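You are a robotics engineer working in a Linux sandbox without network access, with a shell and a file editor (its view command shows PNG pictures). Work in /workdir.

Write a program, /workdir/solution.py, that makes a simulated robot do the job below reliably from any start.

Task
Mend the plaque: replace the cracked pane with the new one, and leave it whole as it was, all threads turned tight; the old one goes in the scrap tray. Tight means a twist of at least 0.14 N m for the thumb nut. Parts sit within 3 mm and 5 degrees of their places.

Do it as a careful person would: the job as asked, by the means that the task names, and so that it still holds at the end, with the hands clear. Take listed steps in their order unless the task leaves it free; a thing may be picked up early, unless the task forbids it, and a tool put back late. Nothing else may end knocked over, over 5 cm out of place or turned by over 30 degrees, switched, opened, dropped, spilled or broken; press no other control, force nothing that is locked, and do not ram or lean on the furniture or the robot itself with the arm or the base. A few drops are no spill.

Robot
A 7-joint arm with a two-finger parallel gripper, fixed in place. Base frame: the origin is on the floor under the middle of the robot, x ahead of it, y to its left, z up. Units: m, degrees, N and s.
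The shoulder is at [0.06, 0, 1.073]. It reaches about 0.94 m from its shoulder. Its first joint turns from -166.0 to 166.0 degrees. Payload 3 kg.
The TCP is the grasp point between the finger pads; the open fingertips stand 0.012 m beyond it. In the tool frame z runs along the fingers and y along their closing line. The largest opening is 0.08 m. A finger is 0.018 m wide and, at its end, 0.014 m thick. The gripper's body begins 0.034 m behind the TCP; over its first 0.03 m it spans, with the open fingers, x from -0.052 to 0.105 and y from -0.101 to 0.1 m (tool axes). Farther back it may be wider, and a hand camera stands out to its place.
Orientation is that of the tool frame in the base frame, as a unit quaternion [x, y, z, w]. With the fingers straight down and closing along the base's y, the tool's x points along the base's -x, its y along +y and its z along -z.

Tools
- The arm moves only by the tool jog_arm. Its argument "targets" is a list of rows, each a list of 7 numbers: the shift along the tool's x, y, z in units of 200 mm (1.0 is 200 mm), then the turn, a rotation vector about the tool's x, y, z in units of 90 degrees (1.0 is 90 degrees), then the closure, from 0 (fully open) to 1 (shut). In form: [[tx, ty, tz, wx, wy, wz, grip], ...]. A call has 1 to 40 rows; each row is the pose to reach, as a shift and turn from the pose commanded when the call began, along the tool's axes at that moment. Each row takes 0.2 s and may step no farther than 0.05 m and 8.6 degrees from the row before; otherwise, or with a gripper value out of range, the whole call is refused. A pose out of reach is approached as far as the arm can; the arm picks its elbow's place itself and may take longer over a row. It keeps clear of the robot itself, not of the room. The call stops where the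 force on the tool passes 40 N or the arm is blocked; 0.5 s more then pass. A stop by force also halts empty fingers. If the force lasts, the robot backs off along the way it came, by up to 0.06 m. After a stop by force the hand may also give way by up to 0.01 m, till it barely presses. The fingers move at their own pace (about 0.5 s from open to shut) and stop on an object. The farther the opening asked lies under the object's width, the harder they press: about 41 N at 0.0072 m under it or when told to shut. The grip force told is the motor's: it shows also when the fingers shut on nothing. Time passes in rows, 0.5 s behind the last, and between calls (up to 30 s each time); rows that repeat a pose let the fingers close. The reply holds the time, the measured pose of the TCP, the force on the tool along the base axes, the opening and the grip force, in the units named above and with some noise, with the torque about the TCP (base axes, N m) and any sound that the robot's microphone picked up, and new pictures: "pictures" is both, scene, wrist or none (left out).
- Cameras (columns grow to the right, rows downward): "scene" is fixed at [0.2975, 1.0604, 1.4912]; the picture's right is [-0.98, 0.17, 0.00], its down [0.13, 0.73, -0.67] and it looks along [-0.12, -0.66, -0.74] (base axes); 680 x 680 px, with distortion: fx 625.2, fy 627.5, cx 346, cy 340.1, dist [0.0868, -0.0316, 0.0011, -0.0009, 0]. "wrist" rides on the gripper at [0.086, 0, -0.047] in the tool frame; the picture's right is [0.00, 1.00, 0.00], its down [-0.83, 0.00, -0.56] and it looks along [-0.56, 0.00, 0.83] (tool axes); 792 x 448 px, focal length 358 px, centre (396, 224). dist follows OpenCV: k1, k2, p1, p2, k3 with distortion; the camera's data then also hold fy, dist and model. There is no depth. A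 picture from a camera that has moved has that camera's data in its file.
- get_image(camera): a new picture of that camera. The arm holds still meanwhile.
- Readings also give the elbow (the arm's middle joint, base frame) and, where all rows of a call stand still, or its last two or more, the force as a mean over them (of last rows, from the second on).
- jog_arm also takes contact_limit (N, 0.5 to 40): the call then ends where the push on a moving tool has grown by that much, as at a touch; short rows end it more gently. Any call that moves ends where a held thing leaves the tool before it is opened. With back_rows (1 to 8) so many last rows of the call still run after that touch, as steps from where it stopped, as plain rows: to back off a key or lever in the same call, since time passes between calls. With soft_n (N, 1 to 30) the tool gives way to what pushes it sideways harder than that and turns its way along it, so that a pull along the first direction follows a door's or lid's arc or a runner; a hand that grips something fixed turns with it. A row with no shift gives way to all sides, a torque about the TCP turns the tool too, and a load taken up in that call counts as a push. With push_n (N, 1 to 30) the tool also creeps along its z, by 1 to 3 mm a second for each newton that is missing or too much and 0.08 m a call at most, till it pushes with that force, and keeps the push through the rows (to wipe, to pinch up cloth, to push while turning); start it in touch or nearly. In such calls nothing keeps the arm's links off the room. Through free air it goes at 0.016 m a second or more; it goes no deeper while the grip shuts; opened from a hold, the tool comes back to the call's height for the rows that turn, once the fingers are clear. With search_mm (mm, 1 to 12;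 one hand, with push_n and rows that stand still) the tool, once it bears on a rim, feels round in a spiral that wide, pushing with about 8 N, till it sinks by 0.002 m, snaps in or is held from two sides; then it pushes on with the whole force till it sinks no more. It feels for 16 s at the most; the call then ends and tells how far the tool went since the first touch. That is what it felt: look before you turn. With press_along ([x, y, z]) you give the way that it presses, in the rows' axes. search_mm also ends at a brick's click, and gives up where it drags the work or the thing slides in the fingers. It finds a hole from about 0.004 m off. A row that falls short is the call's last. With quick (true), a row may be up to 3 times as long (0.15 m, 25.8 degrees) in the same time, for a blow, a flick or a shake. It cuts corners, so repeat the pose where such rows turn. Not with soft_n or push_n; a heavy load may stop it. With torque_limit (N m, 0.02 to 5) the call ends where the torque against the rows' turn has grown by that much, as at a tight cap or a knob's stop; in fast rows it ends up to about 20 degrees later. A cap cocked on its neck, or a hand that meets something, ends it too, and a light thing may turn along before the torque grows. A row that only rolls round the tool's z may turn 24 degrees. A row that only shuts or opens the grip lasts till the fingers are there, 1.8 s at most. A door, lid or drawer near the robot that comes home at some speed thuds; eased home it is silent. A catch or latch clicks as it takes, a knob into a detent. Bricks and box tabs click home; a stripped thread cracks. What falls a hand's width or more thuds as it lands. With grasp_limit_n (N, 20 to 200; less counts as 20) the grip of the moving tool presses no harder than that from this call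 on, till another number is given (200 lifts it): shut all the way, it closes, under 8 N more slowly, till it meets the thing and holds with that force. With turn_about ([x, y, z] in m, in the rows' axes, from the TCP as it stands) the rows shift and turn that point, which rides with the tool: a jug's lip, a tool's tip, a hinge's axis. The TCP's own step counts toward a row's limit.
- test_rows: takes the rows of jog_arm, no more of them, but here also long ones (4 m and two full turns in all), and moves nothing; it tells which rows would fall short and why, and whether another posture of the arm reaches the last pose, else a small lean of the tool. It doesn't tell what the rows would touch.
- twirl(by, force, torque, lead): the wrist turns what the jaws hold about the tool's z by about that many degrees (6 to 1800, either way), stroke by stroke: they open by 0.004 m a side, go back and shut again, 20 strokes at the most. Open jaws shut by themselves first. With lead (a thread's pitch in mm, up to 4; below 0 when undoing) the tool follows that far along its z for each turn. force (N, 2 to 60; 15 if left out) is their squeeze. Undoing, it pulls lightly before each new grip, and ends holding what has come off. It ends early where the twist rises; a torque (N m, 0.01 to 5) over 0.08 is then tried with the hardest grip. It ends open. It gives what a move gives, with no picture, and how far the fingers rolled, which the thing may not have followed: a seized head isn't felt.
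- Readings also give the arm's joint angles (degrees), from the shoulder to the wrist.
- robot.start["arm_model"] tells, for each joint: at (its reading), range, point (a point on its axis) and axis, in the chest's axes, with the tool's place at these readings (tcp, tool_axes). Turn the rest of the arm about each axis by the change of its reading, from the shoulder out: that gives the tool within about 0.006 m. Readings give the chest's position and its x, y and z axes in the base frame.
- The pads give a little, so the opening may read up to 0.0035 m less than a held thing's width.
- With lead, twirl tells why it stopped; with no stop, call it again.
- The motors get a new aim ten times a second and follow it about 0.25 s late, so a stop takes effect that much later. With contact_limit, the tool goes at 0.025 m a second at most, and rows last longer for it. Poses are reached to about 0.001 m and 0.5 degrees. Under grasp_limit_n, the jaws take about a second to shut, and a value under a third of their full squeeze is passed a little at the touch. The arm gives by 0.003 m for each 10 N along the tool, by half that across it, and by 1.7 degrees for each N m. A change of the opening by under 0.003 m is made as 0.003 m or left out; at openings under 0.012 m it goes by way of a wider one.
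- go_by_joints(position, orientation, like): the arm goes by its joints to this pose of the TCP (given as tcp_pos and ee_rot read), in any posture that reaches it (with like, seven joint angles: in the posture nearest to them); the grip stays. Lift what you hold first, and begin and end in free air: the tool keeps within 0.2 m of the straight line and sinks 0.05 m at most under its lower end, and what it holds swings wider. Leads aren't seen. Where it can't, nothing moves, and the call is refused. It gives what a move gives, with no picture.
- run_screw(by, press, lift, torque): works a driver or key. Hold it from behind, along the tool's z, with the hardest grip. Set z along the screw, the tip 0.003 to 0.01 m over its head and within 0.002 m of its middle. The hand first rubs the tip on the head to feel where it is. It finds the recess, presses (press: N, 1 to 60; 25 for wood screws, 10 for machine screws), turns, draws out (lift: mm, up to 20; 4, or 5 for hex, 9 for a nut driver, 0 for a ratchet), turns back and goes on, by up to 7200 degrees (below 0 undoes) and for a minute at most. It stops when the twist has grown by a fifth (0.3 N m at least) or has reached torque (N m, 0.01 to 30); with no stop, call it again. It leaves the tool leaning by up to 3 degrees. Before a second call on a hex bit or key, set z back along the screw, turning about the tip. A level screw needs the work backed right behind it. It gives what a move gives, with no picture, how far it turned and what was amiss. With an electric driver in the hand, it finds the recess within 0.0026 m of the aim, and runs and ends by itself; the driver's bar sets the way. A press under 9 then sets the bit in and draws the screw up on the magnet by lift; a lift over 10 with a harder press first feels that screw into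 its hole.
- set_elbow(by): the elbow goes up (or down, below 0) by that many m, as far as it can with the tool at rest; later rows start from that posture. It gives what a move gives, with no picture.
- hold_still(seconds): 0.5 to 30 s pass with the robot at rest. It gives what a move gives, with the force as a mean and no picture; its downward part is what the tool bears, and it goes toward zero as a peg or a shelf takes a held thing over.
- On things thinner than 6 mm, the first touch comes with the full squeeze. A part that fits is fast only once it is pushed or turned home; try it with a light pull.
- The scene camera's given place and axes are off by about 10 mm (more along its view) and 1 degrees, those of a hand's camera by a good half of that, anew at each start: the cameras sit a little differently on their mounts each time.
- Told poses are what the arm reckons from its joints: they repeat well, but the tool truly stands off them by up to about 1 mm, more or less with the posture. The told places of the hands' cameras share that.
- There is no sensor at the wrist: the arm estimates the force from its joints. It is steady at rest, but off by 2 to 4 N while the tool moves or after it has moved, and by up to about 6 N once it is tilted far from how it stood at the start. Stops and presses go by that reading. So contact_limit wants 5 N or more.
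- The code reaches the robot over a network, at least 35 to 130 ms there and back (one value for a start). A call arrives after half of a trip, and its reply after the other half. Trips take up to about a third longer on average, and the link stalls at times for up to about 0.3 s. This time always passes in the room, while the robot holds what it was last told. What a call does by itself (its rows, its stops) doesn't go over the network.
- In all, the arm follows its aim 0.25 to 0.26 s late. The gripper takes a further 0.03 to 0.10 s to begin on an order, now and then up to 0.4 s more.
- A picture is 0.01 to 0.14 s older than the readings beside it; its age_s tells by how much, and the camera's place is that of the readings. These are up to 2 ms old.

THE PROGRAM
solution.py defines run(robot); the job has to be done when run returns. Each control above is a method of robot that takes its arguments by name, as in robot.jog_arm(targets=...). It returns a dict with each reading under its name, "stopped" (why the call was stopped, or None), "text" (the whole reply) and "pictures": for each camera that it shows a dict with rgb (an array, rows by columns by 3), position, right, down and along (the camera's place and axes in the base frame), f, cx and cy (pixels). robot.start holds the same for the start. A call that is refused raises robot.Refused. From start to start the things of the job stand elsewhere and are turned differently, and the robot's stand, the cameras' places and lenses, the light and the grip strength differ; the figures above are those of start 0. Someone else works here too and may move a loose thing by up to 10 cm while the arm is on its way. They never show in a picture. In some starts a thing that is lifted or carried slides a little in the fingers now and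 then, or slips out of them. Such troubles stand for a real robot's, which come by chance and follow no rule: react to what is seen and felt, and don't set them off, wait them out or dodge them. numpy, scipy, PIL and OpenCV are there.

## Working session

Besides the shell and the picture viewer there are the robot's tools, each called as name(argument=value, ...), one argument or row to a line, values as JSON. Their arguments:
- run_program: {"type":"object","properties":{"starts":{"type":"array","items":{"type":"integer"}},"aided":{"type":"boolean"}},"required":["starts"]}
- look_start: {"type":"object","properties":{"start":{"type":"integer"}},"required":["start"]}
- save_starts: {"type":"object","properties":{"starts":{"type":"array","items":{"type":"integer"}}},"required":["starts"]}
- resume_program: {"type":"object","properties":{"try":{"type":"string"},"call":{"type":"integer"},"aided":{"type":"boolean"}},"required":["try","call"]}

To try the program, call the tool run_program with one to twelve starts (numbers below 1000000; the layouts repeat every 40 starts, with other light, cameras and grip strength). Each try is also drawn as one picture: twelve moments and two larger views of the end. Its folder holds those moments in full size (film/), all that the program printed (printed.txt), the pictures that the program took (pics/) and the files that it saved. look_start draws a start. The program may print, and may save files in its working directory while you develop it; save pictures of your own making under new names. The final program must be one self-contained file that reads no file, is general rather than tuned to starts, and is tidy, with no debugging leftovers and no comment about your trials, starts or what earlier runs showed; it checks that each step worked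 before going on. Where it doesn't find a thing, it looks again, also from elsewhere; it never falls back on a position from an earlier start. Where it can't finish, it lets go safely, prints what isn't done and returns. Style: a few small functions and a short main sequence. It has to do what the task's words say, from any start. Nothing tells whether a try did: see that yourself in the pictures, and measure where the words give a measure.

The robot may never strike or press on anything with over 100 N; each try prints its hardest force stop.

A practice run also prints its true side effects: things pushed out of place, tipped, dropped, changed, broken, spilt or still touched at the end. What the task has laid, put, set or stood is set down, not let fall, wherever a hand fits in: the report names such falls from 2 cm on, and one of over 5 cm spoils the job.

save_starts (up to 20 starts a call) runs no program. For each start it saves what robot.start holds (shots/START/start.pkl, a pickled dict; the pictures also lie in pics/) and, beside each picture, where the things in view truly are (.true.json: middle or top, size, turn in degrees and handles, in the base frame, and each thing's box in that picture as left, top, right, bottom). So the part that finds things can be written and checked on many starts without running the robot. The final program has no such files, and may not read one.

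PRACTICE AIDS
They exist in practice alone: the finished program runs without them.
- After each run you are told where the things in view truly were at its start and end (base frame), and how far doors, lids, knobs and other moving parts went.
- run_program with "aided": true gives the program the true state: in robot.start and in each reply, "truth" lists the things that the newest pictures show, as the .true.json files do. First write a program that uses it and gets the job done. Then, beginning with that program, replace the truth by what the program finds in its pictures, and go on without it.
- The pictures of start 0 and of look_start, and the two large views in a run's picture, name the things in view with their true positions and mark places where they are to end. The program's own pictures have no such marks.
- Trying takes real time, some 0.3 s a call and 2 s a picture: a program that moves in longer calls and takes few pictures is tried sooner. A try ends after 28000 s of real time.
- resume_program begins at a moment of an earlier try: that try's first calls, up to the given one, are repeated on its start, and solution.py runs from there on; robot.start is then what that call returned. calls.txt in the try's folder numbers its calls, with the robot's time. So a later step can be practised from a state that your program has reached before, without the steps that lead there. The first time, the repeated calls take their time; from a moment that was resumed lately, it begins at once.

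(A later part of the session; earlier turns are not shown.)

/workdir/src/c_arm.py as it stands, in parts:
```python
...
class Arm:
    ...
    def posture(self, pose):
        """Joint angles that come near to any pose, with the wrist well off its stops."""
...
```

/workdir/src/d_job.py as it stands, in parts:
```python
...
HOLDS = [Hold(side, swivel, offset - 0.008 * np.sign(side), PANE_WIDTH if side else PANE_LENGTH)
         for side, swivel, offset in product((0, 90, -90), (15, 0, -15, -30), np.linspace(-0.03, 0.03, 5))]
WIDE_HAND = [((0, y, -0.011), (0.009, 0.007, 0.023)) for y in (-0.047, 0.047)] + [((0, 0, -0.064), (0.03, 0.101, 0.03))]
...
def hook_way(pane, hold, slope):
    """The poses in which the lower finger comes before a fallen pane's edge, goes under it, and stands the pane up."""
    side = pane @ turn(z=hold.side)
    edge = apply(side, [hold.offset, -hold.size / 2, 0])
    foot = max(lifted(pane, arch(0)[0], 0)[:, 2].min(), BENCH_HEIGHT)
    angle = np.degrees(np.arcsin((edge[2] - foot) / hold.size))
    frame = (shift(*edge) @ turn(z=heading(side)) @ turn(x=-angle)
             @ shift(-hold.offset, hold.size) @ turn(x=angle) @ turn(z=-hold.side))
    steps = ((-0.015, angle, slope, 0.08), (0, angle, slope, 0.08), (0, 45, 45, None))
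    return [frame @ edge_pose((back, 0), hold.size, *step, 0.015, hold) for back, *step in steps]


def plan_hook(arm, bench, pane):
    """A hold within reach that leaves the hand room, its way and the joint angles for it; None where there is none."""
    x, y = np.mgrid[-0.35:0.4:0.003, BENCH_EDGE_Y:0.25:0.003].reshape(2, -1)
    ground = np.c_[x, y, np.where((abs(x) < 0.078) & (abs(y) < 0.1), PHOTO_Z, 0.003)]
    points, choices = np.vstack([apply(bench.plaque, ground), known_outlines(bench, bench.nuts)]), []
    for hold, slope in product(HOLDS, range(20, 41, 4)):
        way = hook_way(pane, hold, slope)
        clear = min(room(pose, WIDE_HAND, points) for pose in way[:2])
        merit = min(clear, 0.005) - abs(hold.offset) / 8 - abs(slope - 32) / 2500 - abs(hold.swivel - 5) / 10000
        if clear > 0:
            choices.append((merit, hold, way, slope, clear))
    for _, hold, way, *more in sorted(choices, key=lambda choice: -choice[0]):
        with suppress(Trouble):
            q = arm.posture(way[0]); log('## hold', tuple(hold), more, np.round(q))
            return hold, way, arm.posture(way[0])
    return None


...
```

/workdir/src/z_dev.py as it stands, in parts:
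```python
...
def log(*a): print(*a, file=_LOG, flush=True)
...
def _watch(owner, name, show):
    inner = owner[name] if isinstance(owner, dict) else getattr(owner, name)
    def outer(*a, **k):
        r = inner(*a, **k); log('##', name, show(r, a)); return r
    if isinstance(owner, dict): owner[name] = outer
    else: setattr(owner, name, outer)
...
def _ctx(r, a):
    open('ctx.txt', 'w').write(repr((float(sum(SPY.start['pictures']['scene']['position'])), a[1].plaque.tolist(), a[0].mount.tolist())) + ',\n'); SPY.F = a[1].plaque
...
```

```bash
cd /workdir && ls -t dev | head -20 && cat dev/e20.py dev/ctx2.py dev/ctx_now.py dev/e16.py dev/e17.py dev/ql.sh mk.sh src/z_dev.py
```

```text
tq.py
ql.sh
e20.py
e19.py
ctx2.py
fs4.py
pl.sh
fs3.py
fs2.py
fs.py
e18.py
e17.py
e16.py
ctx_now.py
e15.py
e13.py
e14.py
pf.py
ctx.py
drops.py
def run(robot):
    arm, bench = context(robot)
    for _ in range(2):
        try: scrap_old_pane(arm, bench); log('!! DONE'); break
        except (Trouble, robot.Refused) as e: log('!!', e); arm.let_go()
_CTX = [
(1.5542, [[0.7070583522830934, 0.7071552067733905, 0.0, 0.43899521062768104], [-0.7071552067733906, 0.7070583522830934, 0.0, 0.6372807498623672], [0.0, 0.0, 1.0, 0.72], [0.0, 0.0, 0.0, 1.0]], [[0.9999782929071629, 0.005992005791793889, -0.0027403614848068307, -0.0007808789244867806], [-0.006000446245450623, 0.9999772468645185, -0.0030822715833060265, 0.00799554552275307], [0.0027218301438116477, 0.003098648067933305, 0.9999914949742419, 0.005606260718801081], [0.0, 0.0, 0.0, 1.0]], 3036),
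(2.0731, [[0.7108474184226669, 0.7033462502365602, 0.0, 0.36724151478939177], [-0.7033462502365602, 0.7108474184226669, 0.0, 0.6370114517507464], [0.0, 0.0, 0.9999999999999997, 0.72], [0.0, 0.0, 0.0, 1.0]], [[0.9998382708303581, 0.017974021501454922, 0.0006055856873104244, 0.004013312746500025], [-0.017973213392421746, 0.999837604737963, -0.001314439881957468, -0.0014552867176223822], [-0.0006291131137647211, 0.001303342977901388, 0.9999989527563377, 0.010986413202173553], [0.0, 0.0, 0.0, 1.0]], 3037),
(3.2071, [[0.7077726500873073, 0.7064402846585057, 0.0, 0.47328106218212856], [-0.7064402846585057, 0.7077726500873073, 0.0, 0.6012219629450277], [0.0, 0.0, 1.0, 0.72], [0.0, 0.0, 0.0, 1.0]], [[0.999995897400263, -7.578008142724964e-05, 0.0028634664346417677, 0.0031011687147182586], [5.59218022715489e-05, 0.9999759545544112, 0.006934492464945385, 0.001440121712033833], [-0.0028639230777190677, -0.006934303885294651, 0.9999718562910815, -0.003658890361446882], [0.0, 0.0, 0.0, 1.0]], 3038),
(3.1949, [[0.7077999366678218, 0.706412945558777, 0.0, 0.4740135738788726], [-0.706412945558777, 0.7077999366678218, 0.0, 0.6006956580653168], [0.0, 0.0, 1.0, 0.72], [0.0, 0.0, 0.0, 1.0]], [[0.9998798105663494, 0.014604384704995728, 0.005203495862379019, 0.0011703599414817191], [-0.014536999019378946, 0.9998129021515971, -0.012760734724595464, -0.0009622153060224862], [-0.005388884978535384, 0.012683557804867204, 0.9999050391312662, -0.0023248460117486418], [0.0, 0.0, 0.0, 1.0]], 3039),
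(1.4951999999999999, [[0.7071091966609, 0.7071043657039436, 0.0, 0.2969182358087095], [-0.7071043657039437, 0.7071091966609, 0.0, 0.566169597776167], [0.0, 0.0, 0.9999999999999998, 0.72], [0.0, 0.0, 0.0, 1.0]], [[0.9999061587515251, -0.01304993025184322, 0.004168094431714328, 0.00018828228503721826], [0.013012698980513224, 0.9998762717681945, 0.008838032596578387, -0.0011245973393996923], [-0.004282914429709159, -0.00878296506640321, 0.9999522569446153, -0.006697089429508185], [0.0, 0.0, 0.0, 1.0]], 3040),
(2.8475, [[0.7087487704854399, 0.7054609701006691, 0.0, 0.4031295994624201], [-0.705460970100669, 0.7087487704854399, 0.0, 0.6016161851608903], [0.0, 0.0, 1.0, 0.72], [0.0, 0.0, 0.0, 1.0]], [[0.9999650678824084, -0.008281881558918893, 0.0011284736480414584, -0.003652956881008359], [0.008286039934775434, 0.9999587078587626, -0.0037315036691548714, 0.003593117751985163], [-0.001097523179523589, 0.0037407238975429202, 0.9999924011849253, 0.011113581668008115], [0.0, 0.0, 0.0, 1.0]], 3041),
(2.6963, [[0.7069410877107306, 0.7072724358451767, 0.0, 0.4392548477799103], [-0.7072724358451767, 0.7069410877107305, 0.0, 0.5660047323488067], [0.0, 0.0, 1.0, 0.72], [0.0, 0.0, 0.0, 1.0]], [[0.999966832938951, -0.0019570387252870873, 0.007905885242781283, -0.002290767398514687], [0.001979764124629767, 0.9999939284290031, -0.0028676888151597086, -0.004640986944012664], [-0.007900225063574396, 0.0028832454903268043, 0.999964636044389, -0.008166548438659367], [0.0, 0.0, 0.0, 1.0]], 3042),
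(1.7504, [[0.7053457788369548, 0.7088634087586195, 0.0, 0.4378145518213852], [-0.7088634087586195, 0.7053457788369547, 0.0, 0.5655111295094294], [0.0, 0.0, 0.9999999999999999, 0.72], [0.0, 0.0, 0.0, 1.0]], [[0.9999940003783669, -0.003364594203203662, 0.0008238404690848974, -0.001918042331987688], [0.00336581336777201, 0.9999932360304074, -0.0014829679050519353, -0.007505805603576773], [-0.0008188453114361405, 0.0014857319010693685, 0.9999985610455018, 0.0027022867977517166], [0.0, 0.0, 0.0, 1.0]], 3043),
(2.8833, [[0.7053074272290976, 0.7089015679877363, 0.0, 0.2619545744050572], [-0.7089015679877364, 0.7053074272290976, 0.0, 0.6005991356960994], [0.0, 0.0, 1.0, 0.72], [0.0, 0.0, 0.0, 1.0]], [[0.9999944923941195, -0.0004415132170740497, -0.0032894144625430165, 0.004674401851245055], [0.0004841091380087509, 0.9999159001595622, 0.012959870617981007, -0.0020425115562886834], [0.003283415869142175, -0.012961391675721396, 0.9999106067574535, 0.002027682705368788], [0.0, 0.0, 0.0, 1.0]], 3044),
(2.8596, [[-0.0011869460658732007, 0.9999992955792705, 0.0, 0.6604316910351189], [-0.9999992955792704, -0.0011869460658732007, 0.0, 0.0396034844496029], [0.0, 0.0, 1.0, 0.72], [0.0, 0.0, 0.0, 1.0]], [[0.9999964202999253, -0.0022305867651406463, 0.0014777922784552067, -0.0005180251878366394], [0.0022235126197342873, 0.9999861445735514, 0.004771441349767373, 0.0007483810811697106], [-0.0014884149169384223, -0.004768138379657925, 0.9999875246608967, -0.0003370192898096418], [0.0, 0.0, 0.0, 1.0]], 3045),
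(3.0252, [[0.7079774439686074, 0.7062350450322308, 0.0, 0.29630274561664455], [-0.7062350450322309, 0.7079774439686074, 0.0, 0.6362566600525539], [0.0, 0.0, 0.9999999999999999, 0.72], [0.0, 0.0, 0.0, 1.0]], [[0.999955554424283, 0.009038336677005954, 0.002682842920837063, -0.002708701157200071], [-0.009053856507479733, 0.9999420165667046, 0.005830196124854054, -0.00521508039033082], [-0.0026299920849241136, -0.0058542270732681095, 0.9999794053714345, -0.00790039183898133], [0.0, 0.0, 0.0, 1.0]], 3030),
(2.1166, [[0.7075141791874728, 0.7066991483288181, 0.0, 0.4035811512066375], [-0.7066991483288182, 0.7075141791874731, 0.0, 0.5304405780161958], [0.0, 0.0, 1.0000000000000002, 0.72], [0.0, 0.0, 0.0, 1.0]], [[0.9999492030302066, -0.0023705994171572724, 0.009796510483733332, 0.006665012737098145], [0.0024255272494547514, 0.9999813849268834, -0.005598804986286693, 0.0008570872500520438], [-0.00978305559713712, 0.00562228228708679, 0.9999363388561632, 0.006753744896959413], [0.0, 0.0, 0.0, 1.0]], 2023),
]
def context(robot):
    arm = Arm(robot); f = sum(robot.r.get_image(camera='scene')['pictures']['scene']['position'])
    _, P, M, n = min(_CTX, key=lambda c: abs(c[0] - f))
    P = np.array(P); arm.mount = np.array(M); robot.F = P; arm.n = n
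    if robot.start['grasp_force'] > 5: arm.gap = 0
    return arm, SimpleNamespace(plaque=P, tray=P @ shift(.24), block=P @ shift(-.2), nuts=[P @ shift(*s) for s in NUT_SPOTS], scrap=None)
_CTX = [
(1.9258000000000002, [[0.7032856857823101, 0.7109073386691869, 0.0, 0.36812029741866964], [-0.710907338669187, 0.7032856857823101, 0.0, 0.6363122566546235], [0.0, 0.0, 1.0, 0.72], [0.0, 0.0, 0.0, 1.0]], [[0.9999403287742588, -0.01092165974468731, 0.00023714815687192795, -0.007860074277700201], [0.010920976884077413, 0.9999366877121044, 0.0027116104518424416, 0.0017622073650124111], [-0.00026674842919470715, -0.0027088587571837477, 0.9999962954578927, -0.0007695442955806275], [0.0, 0.0, 0.0, 1.0]]),
(2.8566, [[0.7075220592816338, 0.7066912590586335, 0.0, 0.4376656130576036], [-0.7066912590586334, 0.7075220592816337, 0.0, 0.6360559292803049], [0.0, 0.0, 1.0, 0.72], [0.0, 0.0, 0.0, 1.0]], [[0.9999323455992472, -0.011147956044870816, 0.003320737931435621, 0.001120494401334633], [0.011161846281833074, 0.9999289086971596, -0.004194131529669044, 0.0036418224995418613], [-0.0032737458619105262, 0.004230913344546662, 0.9999856908777757, -0.01297998961093619], [0.0, 0.0, 0.0, 1.0]]),
(2.1166, [[0.7044235007061602, 0.7097799177582288, 0.0, 0.4035086369335325], [-0.7097799177582288, 0.7044235007061602, 0.0, 0.530367698819038], [0.0, 0.0, 1.0, 0.72], [0.0, 0.0, 0.0, 1.0]], [[0.9999215106263645, -0.006879325710884909, 0.010471268521664558, 0.006398882452505266], [0.0069443248817730435, 0.9999567679682791, -0.006183732397963724, 0.0010530668618598837], [-0.010428275918177129, 0.0062559629312198, 0.9999260542606025, 0.0066118357955605505], [0.0, 0.0, 0.0, 1.0]]),
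(3.0812, [[0.7096539443157228, 0.7045504093513371, 0.0, 0.40299151588067517], [-0.7045504093513372, 0.7096539443157229, 0.0, 0.6008847275032928], [0.0, 0.0, 1.0, 0.72], [0.0, 0.0, 0.0, 1.0]], [[0.9999454762357181, 0.008458231141463358, 0.006123959640669679, 0.005877896878321498], [-0.008529000951628406, 0.999896065940392, 0.011623831541034054, -0.0029151630518681588], [-0.00602500609875985, -0.011675429023586063, 0.9999136881044409, 0.002734316195666843], [0.0, 0.0, 0.0, 1.0]]),
(2.9341, [[0.7070959551455107, 0.7071176070618365, 0.0, 0.33287960947617923], [-0.7071176070618366, 0.7070959551455108, 0.0, 0.600833966142107], [0.0, 0.0, 0.9999999999999999, 0.72], [0.0, 0.0, 0.0, 1.0]], [[0.9999696849381179, -0.007747064574974524, -0.0007824290591628038, -0.009224964688808412], [0.007751701772097656, 0.999951297176894, 0.006108550882450402, -0.0024795972070707087], [0.0007350676145128816, -0.006114430858076843, 0.9999810365256353, 0.009270484500884033], [0.0, 0.0, 0.0, 1.0]]),
(2.4591000000000003, [[0.0007763446796790715, 0.9999996986444236, 0.0, 0.6605354059841709], [-0.9999996986444236, 0.0007763446796790719, 0.0, 0.040039325774643204], [0.0, 0.0, 0.9999999999999998, 0.72], [0.0, 0.0, 0.0, 1.0]], [[0.9999849662439758, -0.0050374640379373834, 0.00216592753827568, 0.0010556455042377171], [0.005040423557334017, 0.9999863679274524, -0.001363117612044123, 0.0013655317244732656], [-0.0021590313562441944, 0.0013740143114539145, 0.9999967253287756, 0.009538757871465242], [0.0, 0.0, 0.0, 1.0]]),
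(3.0304, [[0.7073049281190548, 0.7069085787133291, 0.0, 0.3323754550462288], [-0.7069085787133291, 0.7073049281190548, 0.0, 0.5307553678206077], [0.0, 0.0, 1.0, 0.72], [0.0, 0.0, 0.0, 1.0]], [[0.9999992449935092, 0.0012280155464322352, -4.461198807069484e-05, -0.0005038747207891289], [-0.0012279490619844765, 0.9999981789031197, 0.0014609351613503667, 0.000830136983174692], [4.640595791841027e-05, -0.0014608792770859323, 0.999998931838542, 0.002974848656829473], [0.0, 0.0, 0.0, 1.0]]),
]
def context(robot):
    arm = Arm(robot); f = sum(robot.r.get_image(camera='scene')['pictures']['scene']['position'])
    _, P, M = min(_CTX, key=lambda c: abs(c[0] - f))
    P = np.array(P); arm.mount = np.array(M); robot.F = P
    return arm, SimpleNamespace(plaque=P, tray=P @ shift(.24), block=P @ shift(-.2), nuts=[P @ shift(*s) for s in ((0.115, -0.02), (0.115, -0.116), (0.115, -0.068))])
def run(robot):
    arm, bench = context(robot)
    bench.scrap = bench.plaque @ shift(.24, .023)
    attempt(arm, bench, scrap_old_pane)
def run(robot):
    arm, bench = context(robot)
    settle_in_tray(arm, bench)
    attempt(arm, bench, fit_new_pane)
for n in "$@"; do d=$(ls -d runs/$n*|tail -1); echo "=== $d"; grep "^!!\|## hold\|## locate_fallen\|OLD(\|NEW(\|REFUSED\|stopped\|^[0-9]* slide_pane\|Error" $d/log.txt | grep -v "touch<" | sed 's/ Tz [-0-9.]*//; s/N([^)]*)//g; s/PL([^)]*)//; s/  */ /g; s/lift_fallen_pane/LF/; s/ jog_ t[0-9]*//; s/<scrap_old_p[a-z]*//; s/<fit_new_p[a-z]*//; s/## locate_fallen_pane/##/; s/np.float64//; s/\(\.[0-9][0-9][0-9][0-9]\)[0-9]*/\1/g' | cut -c1-150; done
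cd /workdir; cat src/a_head.py src/b_see.py src/c_arm.py src/d_job.py "$@" src/z_dev.py > solution.py; python3 -m py_compile solution.py; date

# ---- development wrapper
import pickle, time, traceback, sys
np.set_printoptions(precision=4, suppress=True, linewidth=200)
_LOG = open('log.txt', 'w')
def log(*a): print(*a, file=_LOG, flush=True)
_SKIP = ('t:', 'tcp_pos', 'ee_rot', 'contact_force', 'ft_torque', 'finger_gap', 'grasp_force', 'joint angles', 'elbow', 'chest', 'joints allow', 'mean force')
_SHORT = {'thumb nut': 'N', 'cracked pane': 'OLD', 'new pane': 'NEW', 'arched plaque': 'PL', 'scrap tray': 'TR'}
class _Spy:
    def __init__(s, robot):
        s.r = robot; s.start = robot.start; s.Refused = robot.Refused; s.n = 0; s.F = np.eye(4); s.seen = {}; s.last = robot.start
        for t in robot.start.get('truth') or []:
            if t['name'] in ('cracked pane', 'arched plaque') and (robot.start['t'] < 1 or t['name'] == 'arched plaque'):
                B = turn(z=round(t['yaw'] / 45) * 45); c = (B[:3, :3].T @ t['centre']).round(2); s.F = B @ shift(c[0], c[1], .72)
        s.aided = bool(robot.start.get('truth'))
    def __getattr__(s, name):
        def call(**kw):
            s.n += 1
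            f = sys._getframe(1); names = []
            while f and f.f_code.co_name != 'run': names.append(f.f_code.co_name); f = f.f_back
            who = '<'.join(n for n in names if n not in ('follow', 'move', '<listcomp>', 'outer', 'attempt'))[:44]
            try: r = getattr(s.r, name)(**kw)
            except s.Refused as e:
                log(s.n, who, 'REFUSED', e); raise
            if name == 'get_image':
                d = dict(r['pictures'][kw['camera']]); d['truth'] = r.get('truth'); d['F'] = s.F; d['who'] = who; d['q'] = s.last['joint angles']; d['tcp'] = s.last['tcp_pos']; d['quat'] = s.last['ee_rot']
                pickle.dump(d, open(f'{s.n:03d}.pkl', 'wb')); log(s.n, who, 'PIC')
            elif 'tcp_pos' in r:
                s.last = r; B = s.F[:3, :3].T
                log(s.n, who, name[:4], f"t{r['t']:.0f}", (apply(np.linalg.inv(s.F), r['tcp_pos']) * 1e3).round(1), 'F', (B @ r['contact_force']).round(0), 'Tz', r['ft_torque'][2], 'g', round(r['finger_gap'] * 1e3, 1), round(r['grasp_force']),
                    'q', ' '.join(str(round(v)) for v in r['joint angles']), '|'.join(l for l in r['text'].split('\n') if not l.startswith(_SKIP))[:150])
            out = []
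            for t in r.get('truth') or []:
                if t['name'] in _SHORT:
                    c = apply(np.linalg.inv(s.F), t['centre']) * 1e3; yaw = (t['yaw'] - rotvec(s.F)[2] + 180) % 360 - 180
                    k = _SHORT[t['name']]; st = np.r_[c, 0 if k == 'N' else yaw, t['tilt'] / 3]
                    old = s.seen.setdefault(k, [])
                    if not any(abs(o - st).max() < .9 for o in old[-(30 if k == 'N' else 1):]):
                        old.append(st); out.append(f"{k}({c[0]:.1f},{c[1]:.1f},{c[2]:.0f} y{yaw:.0f} t{t['tilt']} h{(t['foot_top_z'][1]-t['foot_top_z'][0])*1e3:.0f})")
            if out: log('      >>', *out)
            return r
        return call
def _where(p):
    w = between(SPY.F, p); return f"({w[0,3]*1e3:.1f},{w[1,3]*1e3:.1f} y{rotvec(w)[2]:.1f})"
def _watch(owner, name, show):
    inner = owner[name] if isinstance(owner, dict) else getattr(owner, name)
    def outer(*a, **k):
        r = inner(*a, **k); log('##', name, show(r, a)); return r
    if isinstance(owner, dict): owner[name] = outer
    else: setattr(owner, name, outer)
_watch(globals(), 'locate', lambda r, a: f"z{a[1][0][2]*1e3:.0f} {_where(r[0])} {r[1]:.2f}")
_watch(globals(), 'fit_photo', lambda r, a: f"{_where(r[0])} {r[2]:.2f}")
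_watch(globals(), 'nut_over_seat', lambda r, a: r)
_watch(globals(), 'clearest_grasp', lambda r, a: (r[1][6], round(r[0][2, 3] - .72, 4)))
_watch(globals(), 'locate_nut', lambda r, a: f"{(between(SPY.F, r[0])[:3, 3] * 1e3).round(1)} axis {between(SPY.F, r[0])[:3, 2].round(2)} {r[1]:.2f}")
if 'locate_fallen_pane' in globals(): _watch(globals(), 'locate_fallen_pane', lambda r, a: f"from {_where(a[1])} {(between(SPY.F, r[0])[:3, 3] * 1e3).round(1)} rot {rotvec(between(SPY.F, r[0])).round()} {r[1]:.2f}")
def _ctx(r, a):
    open('ctx.txt', 'w').write(repr((float(sum(SPY.start['pictures']['scene']['position'])), a[1].plaque.tolist(), a[0].mount.tolist())) + ',\n'); SPY.F = a[1].plaque
_watch(globals(), 'survey_plaque', _ctx)
_ns = nut_scores
def nut_scores(*a):
    r = _ns(*a)
    if sys._getframe(1).f_code.co_name == 'pick_nut': log('## hover', r.max().round(2))
    return r
_match = match
def match(*a, **k):
    r = _match(*a, **k)
    if sys._getframe(1).f_code.co_name in ('spot_at_bench_edge', 'find_plaque'): log('## match', _where(r[0]), round(r[1], 2))
    return r
_print = print
def print(*a, **k):
    if 'file' not in k: _print('!!', *a, file=_LOG, flush=True)
    _print(*a, **k)
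_run = run
def run(robot):
    global SPY
    SPY = _Spy(robot)
    try: _run(SPY)
    except Exception:
        log(traceback.format_exc()); print(traceback.format_exc()[-150:])
```

```bash
cd /workdir && cat dev/tq.py
```

```text
import sys; sys.path.insert(0,'/workdir/dev')
from kin import K, pickle
exec(''.join(open(f'/workdir/src/{n}.py').read() for n in ('a_head','b_see','c_arm','d_job')))
st=pickle.load(open('/workdir/shots/0/start.pkl','rb'))
arm=Arm(SimpleNamespace(start=st))
for r in (.6,.8,.84):
    p,q=arm.upright(np.array([.06+r*.6,r*.8,.76]),-40); f=K.fk(np.array(q)); print(np.round(q),f[0]-p[:3,3],abs(f[1]-p[:3,:3]).max())
for P in (shift(.332,.53,.72)@turn(z=-45),shift(.474,.601,.72)@turn(z=-45),shift(.66,.04,.72)@turn(z=-90)):
  print()
  for x in (.24,-.2):
    for side in (0,90,-90):
      out=[]
      for sw in (15,0,-15,-30):
        h=Hold(side,sw,0,PANE_WIDTH if side else PANE_LENGTH)
        poses=[edge_pose((h.size/2,.1),h.size,60,hold=h)]+([edge_pose((h.size/2+.01,.005),h.size,60,hold=h),edge_pose((h.size/2+.006,.005),h.size,8,66,.06,.017,hold=h)] if x>0 else [edge_pose((.03,.03),h.size/2+.03,*a,hold=h) for a in ((45,45),(14,55))])
        try:
            q=arm.posture(P@poses[0]); es=[]
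            for p in poses:
                q,e=K.ik((P@p)[:3,3],(P@p)[:3,:3],q); es.append(e)
            out.append(f"{max(es):.3f} {np.round(q[[2,4,5,6]]).astype(int)}")
        except Trouble: out.append('none')
      print(x,side,out)
```

```bash
cd /workdir && sed -i 's/for sw in (15,0,-15,-30)/for sw in (30,15,0,-15,-30)/' dev/tq.py && python3 dev/tq.py | tail -21
```

```text
0.24 0 ['0.000 [ -2 -68  39   4]', '0.000 [ -5 -78  20   7]', '0.000 [-43 -77 -19  16]', '0.000 [  52   57  -31 -150]', '0.000 [   3  115   22 -189]']
0.24 90 ['0.000 [ -2  28  71 -15]', '0.000 [ -1  35  50 -21]', '0.000 [  1  50  30 -32]', '0.000 [  5  82  15 -59]', '0.000 [  -6  131   17 -101]']
0.24 -90 ['0.000 [ 2 -9 86 33]', '0.000 [  2 -18  66  38]', '0.000 [  0 -30  48  48]', '0.000 [ -2 -51  35  66]', '0.000 [ -2 -82  31  93]']
-0.2 0 ['0.000 [ -2 -82  42  22]', '0.000 [  -5 -101   25   34]', '0.000 [  -6 -136   12   63]', '0.087 [ 20   6 -33 -89]', '0.001 [ -34  136   38 -199]']
-0.2 90 ['0.000 [ -1  33  76 -25]', '0.000 [ -1  43  58 -32]', '0.000 [  1  59  41 -44]', '0.000 [  3  86  29 -65]', '0.000 [ -5 121  29 -93]']
-0.2 -90 ['0.000 [  1 -13 100  40]', '0.000 [  1 -22  80  45]', '0.000 [  1 -34  64  52]', '0.000 [  1 -52  52  65]', '0.000 [  2 -75  46  83]']

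0.24 0 ['0.000 [ -3 -61  39 -16]', '0.000 [ -7 -54  19 -24]', '0.000 [ -6 -21   1 -58]', '0.000 [  15   42    1 -127]', '0.000 [   8   78   21 -161]']
0.24 90 ['none', '0.000 [ -3  28  73 -13]', '0.000 [ -1  35  48 -20]', '0.000 [  3  49  26 -33]', '0.000 [  7  83  11 -66]']
0.24 -90 ['none', 'none', '0.000 [  2 -28  63  33]', '0.000 [ -1 -42  42  45]', '0.000 [ -3 -67  28  68]']
-0.2 0 ['0.000 [ -8 -76  35   6]', '0.000 [-24 -79   9   9]', '0.000 [-28 -28 -17 -40]', '0.000 [  42   42  -23 -143]', '0.000 [  15  105   17 -194]']
-0.2 90 ['none', '0.000 [  1  33  79 -20]', '0.000 [  2  42  55 -29]', '0.000 [  6  57  35 -42]', '0.000 [  7  87  23 -68]']
-0.2 -90 ['none', 'none', '0.000 [  0 -33  77  35]', '0.000 [ -2 -46  55  47]', '0.000 [ -3 -67  42  64]']

0.24 0 ['0.000 [ -3 -84  32   3]', '0.000 [-10 -92  11   7]', '0.000 [-13 -21 -16 -64]', '0.000 [  14  104    5 -191]', '0.000 [   4   94   28 -184]']
0.24 90 ['0.000 [ -3  21  79 -22]', '0.000 [ -1  27  57 -27]', '0.000 [  0  42  38 -38]', '0.000 [  3  67  23 -60]', '0.000 [  1 109  20 -97]']
0.24 -90 ['0.000 [  3 -17  82  26]', '0.000 [  1 -24  61  31]', '0.000 [  0 -36  42  41]', '0.000 [ -2 -61  27  61]', '0.000 [ -2 -99  24  94]']
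-0.2 0 ['0.000 [  -4 -102   35   25]', '0.000 [  -6 -124   18   41]', '0.057 [-17  -7 -33 -72]', '0.000 [ -41  131   33 -199]', '0.012 [ -20  116   41 -203]']
-0.2 90 ['0.000 [ -1  25  87 -30]', '0.000 [ -1  34  67 -36]', '0.000 [ -1  48  50 -46]', '0.000 [  1  70  38 -63]', '0.000 [ -1 100  34 -87]']
-0.2 -90 ['0.000 [  2 -21  92  33]', '0.000 [  1 -29  72  38]', '0.000 [  0 -42  55  47]', '0.000 [  0 -63  43  63]', '0.000 [  1 -90  38  85]']
```

```bash
cd /workdir && python3 - <<'E'
p='src/d_job.py'; s=open(p).read()
s=s.replace("""         for side, swivel, offset in product((0, 90, -90), (15, 0, -15, -30), np.linspace(-0.03, 0.03, 5))]""","""         for side, swivels in ((0, (30, 15)), (90, (15, 0, -15, -30)), (-90, (0, -15, -30)))
         for swivel, offset in product(swivels, np.linspace(-0.03, 0.03, 5))]""")
s=s.replace("""            choices.append((merit, hold, way, slope, clear))
    for _, hold, way, *more in sorted(choices, key=lambda choice: -choice[0]):
        with suppress(Trouble):
            q = arm.posture(way[0]); log('## hold', tuple(hold), more, np.round(q))
""","""            choices.append((merit, hold, way))
    for _, hold, way in sorted(choices, key=lambda choice: -choice[0]):
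        with suppress(Trouble):
""")
open(p,'w').write(s)
p='src/z_dev.py'; s=open(p).read()
s=s.replace("def _ctx(r, a):","_watch(globals(), 'plan_hook', lambda r, a: r and ('## hold', tuple(np.round(r[0], 3).tolist()), np.round(r[2])))\ndef _ctx(r, a):")
open(p,'w').write(s)
E
sed -i 's/settle_in_tray/lies_in_tray/' dev/e17.py; ./mk.sh dev/ctx2.py dev/e20.py
```

```text
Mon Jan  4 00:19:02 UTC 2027
```

resume_program(
  try="054_start3038",
  call=118,
  aided=true,
)

```text
start 3038: the program ran to its end; ended at 729 s after 103 calls; force stops 0; side effects: rg cracked was dropped, not set down; picture: runs/064_start3038/film.png
truly, at the start (base frame, m): new pane middle [0.332, 0.742, 0.752], turned -45.0 degrees; thumb nut middle [0.39, 0.586, 0.765], turned -45.0 degrees; thumb nut middle [0.458, 0.518, 0.765], turned -45.0 degrees; thumb nut middle [0.522, 0.65, 0.765], turned -45.0 degrees; cracked pane middle [0.473, 0.601, 0.756], turned -45.0 degrees; scrap top [0.643, 0.432, 0.724], turned -45.0 degrees
truly, at the end (base frame, m): new pane middle [0.332, 0.742, 0.752], turned -45.0 degrees; thumb nut middle [0.557, 0.483, 0.727], turned -108.0 degrees; thumb nut middle [0.512, 0.465, 0.727], turned -103.0 degrees; thumb nut middle [0.576, 0.541, 0.727], turned -103.0 degrees; cracked pane middle [0.529, 0.532, 0.75], turned -32.0 degrees; scrap top [0.645, 0.431, 0.724], turned -45.0 degrees; arched plaque middle [0.474, 0.601, 0.742], turned -45.0 degrees; scrap tray middle [0.645, 0.431, 0.733], turned -45.0 degrees
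```

resume_program(
  try="056_start3042",
  call=118,
  aided=true,
)

```text
start 3042: the program ran to its end; ended at 576 s after 63 calls; force stops 0; side effects: none; picture: runs/065_start3042/film.png
truly, at the start (base frame, m): new pane middle [0.297, 0.707, 0.752], turned -45.0 degrees; thumb nut middle [0.355, 0.55, 0.765], turned -45.0 degrees; thumb nut middle [0.423, 0.482, 0.765], turned -45.0 degrees; thumb nut middle [0.487, 0.615, 0.765], turned -45.0 degrees; cracked pane middle [0.438, 0.566, 0.756], turned -45.0 degrees; scrap top [0.608, 0.396, 0.724], turned -45.0 degrees; brass hanger middle [0.776, 0.161, 0.735], turned -45.0 degrees; wall bumper middle [0.793, 0.212, 0.735], turned -45.0 degrees; wall bumper middle [0.827, 0.178, 0.735], turned -45.0 degrees; scrap tray middle [0.608, 0.396, 0.733], turned -45.0 degrees; wall bumper middle [0.827, 0.246, 0.735], turned -45.0 degrees; near left steel tab middle [0.882, 0.02, 0.746], turned to 100.0 degrees (shut 0.0, open 100.0); wall bumper middle [0.86, 0.212, 0.735], turned -45.0 degrees
truly, at the end (base frame, m): new pane middle [0.297, 0.707, 0.752], turned -45.0 degrees; thumb nut middle [0.506, 0.471, 0.727], turned -103.0 degrees; thumb nut middle [0.472, 0.438, 0.727], turned -102.0 degrees; thumb nut middle [0.54, 0.505, 0.727], turned -101.0 degrees; cracked pane middle [0.625, 0.41, 0.726], turned -39.0 degrees; scrap top [0.621, 0.39, 0.724], turned -49.0 degrees; scrap tray middle [0.621, 0.39, 0.733], turned -49.0 degrees; wall bumper middle [0.793, 0.212, 0.735], turned -45.0 degrees; wall bumper middle [0.827, 0.246, 0.735], turned -45.0 degrees; arched plaque middle [0.438, 0.567, 0.742], turned -45.0 degrees; large picture frame middle [0.746, 0.676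, 0.727], turned 138.0 degrees; grey frame glass middle [0.746, 0.676, 0.727], turned 138.0 degrees; spotted backing board middle [0.746, 0.676, 0.724], turned 138.0 degrees
truly, parts that move: near left steel tab turns from 0 (shut) to 100 (open) degrees: 100 at the start, 100 to 100 on the way, 100 at the end; left steel tab turns from 0 (shut) to 100 (open) degrees: 100 at the start, 100 to 100 on the way, 100 at the end
```

resume_program(
  try="057_start3044",
  call=118,
  aided=true,
)

```text
start 3044: the program ran to its end; ended at 632 s after 71 calls; force stops 0; side effects: none; picture: runs/066_start3044/film.png
truly, at the start (base frame, m): new pane middle [0.12, 0.742, 0.752], turned -45.0 degrees; thumb nut middle [0.178, 0.585, 0.765], turned -45.0 degrees; thumb nut middle [0.246, 0.518, 0.765], turned -45.0 degrees; thumb nut middle [0.31, 0.65, 0.765], turned -45.0 degrees; cracked pane middle [0.262, 0.601, 0.756], turned -45.0 degrees; scrap top [0.431, 0.431, 0.724], turned -45.0 degrees
truly, at the end (base frame, m): new pane middle [0.12, 0.742, 0.752], turned -45.0 degrees; thumb nut middle [0.329, 0.505, 0.727], turned -131.0 degrees; thumb nut middle [0.295, 0.471, 0.727], turned -110.0 degrees; thumb nut middle [0.363, 0.539, 0.727], turned -110.0 degrees; cracked pane middle [0.438, 0.456, 0.726], turned -38.0 degrees; scrap top [0.435, 0.436, 0.724], turned -45.0 degrees; scrap tray middle [0.435, 0.436, 0.733], turned -45.0 degrees; arched plaque middle [0.262, 0.602, 0.742], turned -45.0 degrees; wall bumper middle [0.616, 0.247, 0.735], turned -45.0 degrees; wall bumper middle [0.65, 0.281, 0.735], turned -45.0 degrees; brass hanger middle [0.599, 0.196, 0.735], turned -45.0 degrees; wall bumper middle [0.65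, 0.213, 0.735], turned -45.0 degrees; wall bumper middle [0.684, 0.247, 0.735], turned -45.0 degrees; large picture frame middle [0.569, 0.711, 0.727], turned 138.0 degrees; grey frame glass middle [0.569, 0.711, 0.727], turned 138.0 degrees; spotted backing board middle [0.569, 0.711, 0.724], turned 138.0 degrees
```

```bash
cd /workdir && sh dev/ql.sh 064 065 066
```

```text
=== runs/064_start3038
 >> NEW(-199.4,-0.2,32 y-0 t0 h4) OLD(89.0,-59.8,39 y21 t15 h57) TR(241.8,0.8,13 y-0 t0 h26)
## from (-0.1,0.3 y0.1) [ 4.8 -84. -7.4] rot [ 9. -13. 11.] 0.23
## from (4.8,-84.0 y0.1) [ 87.6 -60.9 33.3] rot [-11. 11. 22.] 0.41
## from (87.6,-60.9 y0.1) [ 87.8 -59.9 36.1] rot [-10. 10. 22.] 0.42
## plan_hook ('## hold', (0.0, 30.0, 0.0, 0.175), array([ 45., 31., 0., 131., -144., 42., 40.]))
 >> OLD(89.7,-59.1,41 y21 t8 h32)
 >> OLD(88.3,-35.1,35 y14 t13 h52)
!! the pane is not in the fingers
## from (-0.1,0.4 y0.1) [ -5.4 -76.1 -4.9] rot [ 3. -17. 12.] 0.21
## from (99.9,0.6 y0.1) [ 88.3 -34.7 30.8] rot [-11. 8. 15.] 0.42
## from (88.3,-34.7 y0.1) [ 86.9 -37.8 32.1] rot [-11. 8. 15.] 0.43
## plan_hook ('## hold', (0.0, 30.0, 0.0, 0.175), array([ 51., 33., 0., 125., -143., 43., 55.]))
 >> OLD(88.3,-9.6,30 y13 t13 h55)
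!! the pane is not in the fingers
=== runs/065_start3042
 >> NEW(-200.3,-0.9,32 y0 t0 h4) OLD(122.9,-31.3,23 y5 t8 h24) TR(245.2,-0.8,13 y-1 t0 h26)
## from (-0.6,0.1 y0.2) [ 9.1 -73.8 1.3] rot [4. 0. 0.] 0.23
## from (9.1,-73.8 y0.2) [121.8 -32.7 19.2] rot [-1. -8. 5.] 0.43
## from (121.8,-32.7 y0.2) [125.3 -30.3 22.1] rot [ 0. -6. 5.] 0.52
## plan_hook ('## hold', (0.0, 15.0, 0.03, 0.175), array([ 38., 33., 0., 131., -142., 33., 40.]))
 >> OLD(118.6,-8.6,35 y11 t11 h44) TR(247.3,9.8,13 y-3 t0 h26)
 >> OLD(117.9,-0.9,175 y9 t44 h133) TR(253.7,7.7,13 y-4 t0 h26)
 >> OLD(243.1,45.1,175 y2 t59 h163)
 >> OLD(243.1,55.0,93 y2 t59 h162)
 >> OLD(243.8,54.3,81 y2 t60 h163)
 >> OLD(241.6,48.0,69 y17 t48 h147)
 >> OLD(240.9,28.9,6 y6 t0 h4) TR(253.0,12.6,13 y-3 t0 h26)
 >> OLD(241.6,21.1,6 y6 t0 h4) TR(253.0,5.5,13 y-4 t0 h26)
!! DONE
=== runs/066_start3044
 >> NEW(-200.4,-0.9,32 y0 t0 h4) OLD(139.3,-84.9,25 y-1 t12 h32) TR(240.2,0.9,13 y0 t0 h26)
## from (-0.4,0.4 y-0.0) [ 7.5 -75.2 7.8] rot [ 9. -5. 4.] 0.25
## from (7.5,-75.2 y-0.0) [ 16.5 -73.1 -3. ] rot [ 1. -0. -0.] 0.25
## from (99.6,0.3 y-0.0) [141.5 -83.2 21.3] rot [ -0. -13. -0.] 0.45
## from (141.5,-83.2 y-0.0) [141.5 -85.1 22.4] rot [ 1. -13. 0.] 0.52
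## plan_hook ('## hold', (0.0, 15.0, 0.0, 0.175), array([ 77., 24., 0., 150., -127., 56., 75.]))
 >> OLD(127.9,-55.2,37 y6 t7 h25)
 >> OLD(127.2,-51.7,159 y4 t46 h138)
 >> OLD(228.7,50.4,168 y3 t61 h166)
 >> OLD(228.0,59.6,85 y3 t61 h166)
 >> OLD(227.3,64.5,78 y3 t57 h159) TR(240.1,9.4,13 y0 t0 h26)
 >> OLD(227.3,54.6,70 y8 t48 h137)
 >> OLD(227.4,30.6,6 y7 t0 h4) TR(239.4,14.4,13 y-1 t0 h26)
 >> OLD(226.7,22.8,6 y7 t0 h4) TR(239.4,7.3,13 y0 t0 h26)
!! DONE
```

```bash
cd /workdir && grep -n -A22 "plan_hook" runs/064_start3038/log.txt | cut -c1-200 | grep -v PIC | head -60
```

```text
51:## plan_hook ('## hold', (0.0, 30.0, 0.0, 0.175), array([  45.,   31.,    0.,  131., -144.,   42.,   40.]))
52-41 travel<lift_fallen_pane<scrap_old_pane go_b t544 [ 118.1 -131.8  171. ] F [-2. -1.  0.] Tz 0.01 g 35.5 0 q 34 18 14 133 -152 36 53 
53-42 grip<lift_fallen_pane<scrap_old_pane jog_ t546 [ 118.3 -131.9  170.8] F [-2.  0.  0.] Tz 0.06 g 79.5 0 q 34 18 14 133 -152 36 53 
54-43 lift_fallen_pane<scrap_old_pane jog_ t547 [ 118.3 -131.6  106. ] F [1. 1. 1.] Tz 0.3 g 79.5 0 q 34 27 14 131 -156 44 56 
55-44 lift_fallen_pane<scrap_old_pane jog_ t549 [ 118.2 -131.6   80.8] F [0. 1. 1.] Tz 0.22 g 79.5 0 q 36 31 13 130 -157 46 57 
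56-      >> OLD(89.7,-59.1,41 y21 t8 h32)
57-45 lift_fallen_pane<scrap_old_pane jog_ t552 [ 112.2 -117.6   80.1] F [-0.  1. -0.] Tz 0.0 g 0.0 33 q 36 33 13 127 -156 45 56 
58-      >> OLD(88.3,-35.1,35 y14 t13 h52)
59-46 grip<lift_fallen_pane<scrap_old_pane jog_ t553 [ 112.2 -117.6   80.1] F [-0.  1.  0.] Tz 0.01 g 0.0 34 q 36 33 13 127 -156 45 56 
60-47 carry_pane<lift_fallen_pane<scrap_old_pane jog_ t556 [103.  -91.2 239.7] F [-1. -0.  0.] Tz -0.05 g 0.0 33 q 40 15 6 122 -117 18 12 
61-!! the pane is not in the fingers
62-48 let_go hold t557 [102.8 -91.1 239.8] F [-1. -0.  0.] Tz -0.02 g 0.0 33 q 40 15 6 122 -117 18 12 
63-49 grip<let_go jog_ t558 [102.8 -91.1 239.8] F [-1. -0.  0.] Tz -0.03 g 35.9 0 q 40 15 6 122 -117 18 12 
64-50 let_go jog_ t560 [  96.7 -110.1  256. ] F [ 0.  1. -1.] Tz 0.1 g 35.9 0 q 40 10 7 126 -115 18 11 
65-51 rise<let_go jog_ t561 [  96.9 -110.   255.7] F [ 0.  1. -1.] Tz 0.08 g 35.9 0 q 40 11 7 126 -115 18 11 
66-52 travel<look<view_plaque<settle_on_plaque<scr go_b t564 [  0.   -0.  169.6] F [ 1. -1.  0.] Tz 0.13 g 35.9 0 q 56 44 0 81 0 56 90 
68-54 travel<look<view_plaque<settle_on_plaque<scr go_b t569 [  0.2  -0.1 169.9] F [ 1. -1. -0.] Tz -0.08 g 35.9 0 q 54 44 2 80 -2 56 -89 
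70-## fit_photo (-0.1,0.4 y0.1) 0.99
71-56 travel<look<settle_pane<settle_on_plaque<scr go_b t570 [ -0.3  -0.1 170.2] F [ 2. -1. -1.] Tz -0.09 g 35.9 0 q 54 44 2 80 -2 56 -89 
73-58 travel<look<settle_pane<settle_on_plaque<scr go_b t575 [  0.1   0.2 170. ] F [ 1. -1.  0.] Tz 0.11 g 35.9 0 q 56 44 0 80 0 56 90 
--
115:## plan_hook ('## hold', (0.0, 30.0, 0.0, 0.175), array([  51.,   33.,    0.,  125., -143.,   43.,   55.]))
116-92 travel<lift_fallen_pane<scrap_old_pane go_b t712 [ 109.3 -111.8  169.9] F [-1.  1.  0.] Tz 0.05 g 35.9 0 q 39 20 12 129 -140 38 47 
117-93 grip<lift_fallen_pane<scrap_old_pane jog_ t714 [ 109.3 -111.8  169.9] F [-1.  1.  0.] Tz 0.04 g 79.9 0 q 39 20 12 129 -140 38 47 
118-94 lift_fallen_pane<scrap_old_pane jog_ t715 [ 109.2 -111.6  105. ] F [-0.  1.  1.] Tz 0.33 g 79.9 0 q 41 30 10 126 -144 44 52 
119-95 lift_fallen_pane<scrap_old_pane jog_ t717 [ 109.  -112.    80.5] F [-2. -0.  1.] Tz -0.04 g 79.9 0 q 41 33 10 125 -146 46 53 
120-96 lift_fallen_pane<scrap_old_pane jog_ t720 [104.9 -97.2  79.8] F [-1.  1.  1.] Tz 0.03 g 0.0 33 q 41 35 10 122 -145 45 52 
121-      >> N(115.2,29.9,7 y-58 t0 h15) OLD(88.3,-9.6,30 y13 t13 h55)
122-97 grip<lift_fallen_pane<scrap_old_pane jog_ t721 [104.9 -97.1  79.9] F [-1.  1.  1.] Tz 0.02 g 0.0 33 q 41 35 10 122 -145 45 52 
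123-98 carry_pane<lift_fallen_pane<scrap_old_pane jog_ t724 [ 98.  -71.6 235.3] F [-1. -0.  1.] Tz 0.03 g 0.0 33 q 41 18 7 120 -106 24 7 
124-!! the pane is not in the fingers
125-99 let_go hold t725 [ 97.8 -71.4 235.2] F [-1. -0.  1.] Tz 0.01 g 0.0 34 q 41 18 7 120 -106 24 7 
126-100 grip<let_go jog_ t726 [ 97.8 -71.4 235.2] F [-1. -0.  1.] Tz 0.01 g 35.9 0 q 41 18 7 120 -106 24 7 
127-101 let_go jog_ t728 [ 89.9 -89.2 250.9] F [-0.  1. -0.] Tz 0.06 g 35.9 0 q 42 14 8 124 -104 24 6 
128-102 rise<let_go jog_ t729 [ 90.1 -89.  250.8] F [-0.  1. -0.] Tz 0.06 g 35.9 0 q 41 14 8 124 -104 24 6 
```

```bash
cd /workdir && sed -i 's/steps = ((-0.015, angle, slope, 0.08)/steps = ((-0.023, angle, slope, 0.08)/' src/d_job.py && ./mk.sh dev/ctx2.py dev/e20.py
```

```text
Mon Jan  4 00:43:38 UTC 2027
```

resume_program(
  try="054_start3038",
  call=118,
  aided=true,
)

```text
start 3038: the program ran to its end; ended at 577 s after 63 calls; force stops 0; side effects: none; picture: runs/067_start3038/film.png
truly, at the start (base frame, m): new pane middle [0.332, 0.742, 0.752], turned -45.0 degrees; thumb nut middle [0.39, 0.586, 0.765], turned -45.0 degrees; thumb nut middle [0.458, 0.518, 0.765], turned -45.0 degrees; thumb nut middle [0.522, 0.65, 0.765], turned -45.0 degrees; cracked pane middle [0.473, 0.601, 0.756], turned -45.0 degrees; scrap top [0.643, 0.432, 0.724], turned -45.0 degrees
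truly, at the end (base frame, m): new pane middle [0.332, 0.742, 0.752], turned -45.0 degrees; thumb nut middle [0.557, 0.483, 0.727], turned -108.0 degrees; thumb nut middle [0.512, 0.465, 0.727], turned -103.0 degrees; thumb nut middle [0.575, 0.54, 0.727], turned -103.0 degrees; cracked pane middle [0.664, 0.416, 0.726], turned -44.0 degrees; scrap top [0.651, 0.426, 0.724], turned -44.0 degrees; scrap tray middle [0.651, 0.426, 0.733], turned -44.0 degrees; wall bumper middle [0.828, 0.247, 0.735], turned -45.0 degrees; arched plaque middle [0.474, 0.601, 0.742], turned -45.0 degrees; wall bumper middle [0.862, 0.281, 0.735], turned -45.0 degrees; brass hanger middle [0.811, 0.196, 0.735], turned -45.0 degrees; wall bumper middle [0.862, 0.213, 0.735], turned -45.0 degrees; wall bumper middle [0.896, 0.247, 0.735], turned -45.0 degrees; large picture frame middle [0.781, 0.711, 0.727], turned 138.0 degrees; grey frame glass middle [0.781, 0.711, 0.727], turned 138.0 degrees; spotted backing board middle [0.781, 0.711, 0.724], turned 138.0 degrees
```

resume_program(
  try="055_start3040",
  call=118,
  aided=true,
)

```text
start 3040: the program ran to its end; ended at 557 s after 55 calls; force stops 0; side effects: none; picture: runs/068_start3040/film.png
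truly, at the start (base frame, m): new pane middle [0.155, 0.707, 0.752], turned -45.0 degrees; thumb nut middle [0.214, 0.55, 0.765], turned -45.0 degrees; thumb nut middle [0.281, 0.482, 0.765], turned -45.0 degrees; thumb nut middle [0.346, 0.614, 0.765], turned -45.0 degrees; cracked pane middle [0.297, 0.566, 0.756], turned -45.0 degrees; scrap top [0.467, 0.396, 0.724], turned -45.0 degrees; brass hanger middle [0.634, 0.161, 0.735], turned -45.0 degrees; wall bumper middle [0.651, 0.211, 0.735], turned -45.0 degrees; scrap tray middle [0.467, 0.396, 0.733], turned -45.0 degrees; wall bumper middle [0.685, 0.177, 0.735], turned -45.0 degrees; wall bumper middle [0.685, 0.245, 0.735], turned -45.0 degrees
truly, at the end (base frame, m): new pane middle [0.155, 0.707, 0.752], turned -45.0 degrees; thumb nut middle [0.366, 0.471, 0.727], turned -115.0 degrees; thumb nut middle [0.33, 0.436, 0.727], turned -106.0 degrees; thumb nut middle [0.398, 0.504, 0.727], turned -105.0 degrees; cracked pane middle [0.483, 0.377, 0.726], turned -46.0 degrees; scrap top [0.473, 0.39, 0.724], turned -45.0 degrees; scrap tray middle [0.473, 0.39, 0.733], turned -45.0 degrees; wall bumper middle [0.651, 0.211, 0.735], turned -45.0 degrees; wall bumper middle [0.685, 0.245, 0.735], turned -45.0 degrees; arched plaque middle [0.297, 0.567, 0.742], turned -45.0 degrees; brass hanger middle [0.634, 0.161, 0.735], turned -45.0 degrees; wall bumper middle [0.685, 0.177, 0.735], turned -45.0 degrees; wall bumper middle [0.719, 0.211, 0.735], turned -45.0 degrees; large picture frame middle [0.605, 0.675, 0.727], turned 138.0 degrees; grey frame glass middle [0.605, 0.675, 0.727], turned 138.0 degrees; spotted backing board middle [0.605, 0.675, 0.724], turned 138.0 degrees
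```

resume_program(
  try="053_start3037",
  call=118,
  aided=true,
)

```text
start 3037: the program ran to its end; ended at 923 s after 155 calls; force stops 0; side effects: none; picture: runs/069_start3037/film.png
truly, at the start (base frame, m): new pane middle [0.226, 0.778, 0.752], turned -45.0 degrees; thumb nut middle [0.284, 0.621, 0.765], turned -45.0 degrees; thumb nut middle [0.352, 0.553, 0.765], turned -45.0 degrees; thumb nut middle [0.416, 0.685, 0.765], turned -45.0 degrees; cracked pane middle [0.367, 0.636, 0.756], turned -45.0 degrees; scrap top [0.537, 0.467, 0.724], turned -45.0 degrees; brass hanger middle [0.705, 0.232, 0.735], turned -45.0 degrees; scrap tray middle [0.537, 0.467, 0.733], turned -45.0 degrees; wall bumper middle [0.722, 0.282, 0.735], turned -45.0 degrees; wall bumper middle [0.756, 0.248, 0.735], turned -45.0 degrees; wall bumper middle [0.756, 0.316, 0.735], turned -45.0 degrees; wall bumper middle [0.79, 0.282, 0.735], turned -45.0 degrees
truly, at the end (base frame, m): new pane middle [0.199, 0.755, 0.752], turned -46.0 degrees; thumb nut middle [0.435, 0.542, 0.727], turned -110.0 degrees; thumb nut middle [0.402, 0.508, 0.727], turned -102.0 degrees; thumb nut middle [0.47, 0.575, 0.727], turned -103.0 degrees; cracked pane middle [0.553, 0.482, 0.726], turned -45.0 degrees; scrap top [0.541, 0.471, 0.724], turned -45.0 degrees; scrap tray middle [0.541, 0.471, 0.733], turned -45.0 degrees; arched plaque middle [0.368, 0.637, 0.742], turned -45.0 degrees; wall bumper middle [0.722, 0.282, 0.735], turned -45.0 degrees; brass hanger middle [0.705, 0.232, 0.735], turned -45.0 degrees; wall bumper middle [0.756, 0.248, 0.735], turned -45.0 degrees; large picture frame middle [0.675, 0.746, 0.727], turned 138.0 degrees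; grey frame glass middle [0.675, 0.746, 0.727], turned 138.0 degrees; spotted backing board middle [0.675, 0.746, 0.724], turned 138.0 degrees
```

resume_program(
  try="059_start2023",
  call=118,
  aided=true,
)

```text
start 2023: the program ran to its end; ended at 557 s after 55 calls; force stops 0; side effects: none; picture: runs/070_start2023/film.png
truly, at the start (base frame, m): new pane middle [0.262, 0.672, 0.752], turned -45.0 degrees; thumb nut middle [0.32, 0.515, 0.765], turned -45.0 degrees; thumb nut middle [0.387, 0.447, 0.765], turned -45.0 degrees; thumb nut middle [0.452, 0.579, 0.765], turned -45.0 degrees; cracked pane middle [0.403, 0.53, 0.756], turned -45.0 degrees; scrap top [0.573, 0.361, 0.724], turned -45.0 degrees; scrap tray middle [0.573, 0.361, 0.733], turned -45.0 degrees; arched plaque middle [0.403, 0.53, 0.742], turned -45.0 degrees
truly, at the end (base frame, m): new pane middle [0.262, 0.672, 0.752], turned -45.0 degrees; thumb nut middle [0.472, 0.435, 0.727], turned -103.0 degrees; thumb nut middle [0.436, 0.401, 0.727], turned -96.0 degrees; thumb nut middle [0.506, 0.469, 0.727], turned -100.0 degrees; cracked pane middle [0.559, 0.374, 0.726], turned -44.0 degrees; scrap top [0.57, 0.366, 0.724], turned -45.0 degrees; scrap tray middle [0.57, 0.366, 0.733], turned -45.0 degrees; arched plaque middle [0.403, 0.531, 0.742], turned -45.0 degrees; brass hanger middle [0.74, 0.125, 0.735], turned -45.0 degrees; large picture frame middle [0.711, 0.64, 0.727], turned 138.0 degrees; grey frame glass middle [0.711, 0.64, 0.727], turned 138.0 degrees; spotted backing board middle [0.711, 0.64, 0.724], turned 138.0 degrees
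```

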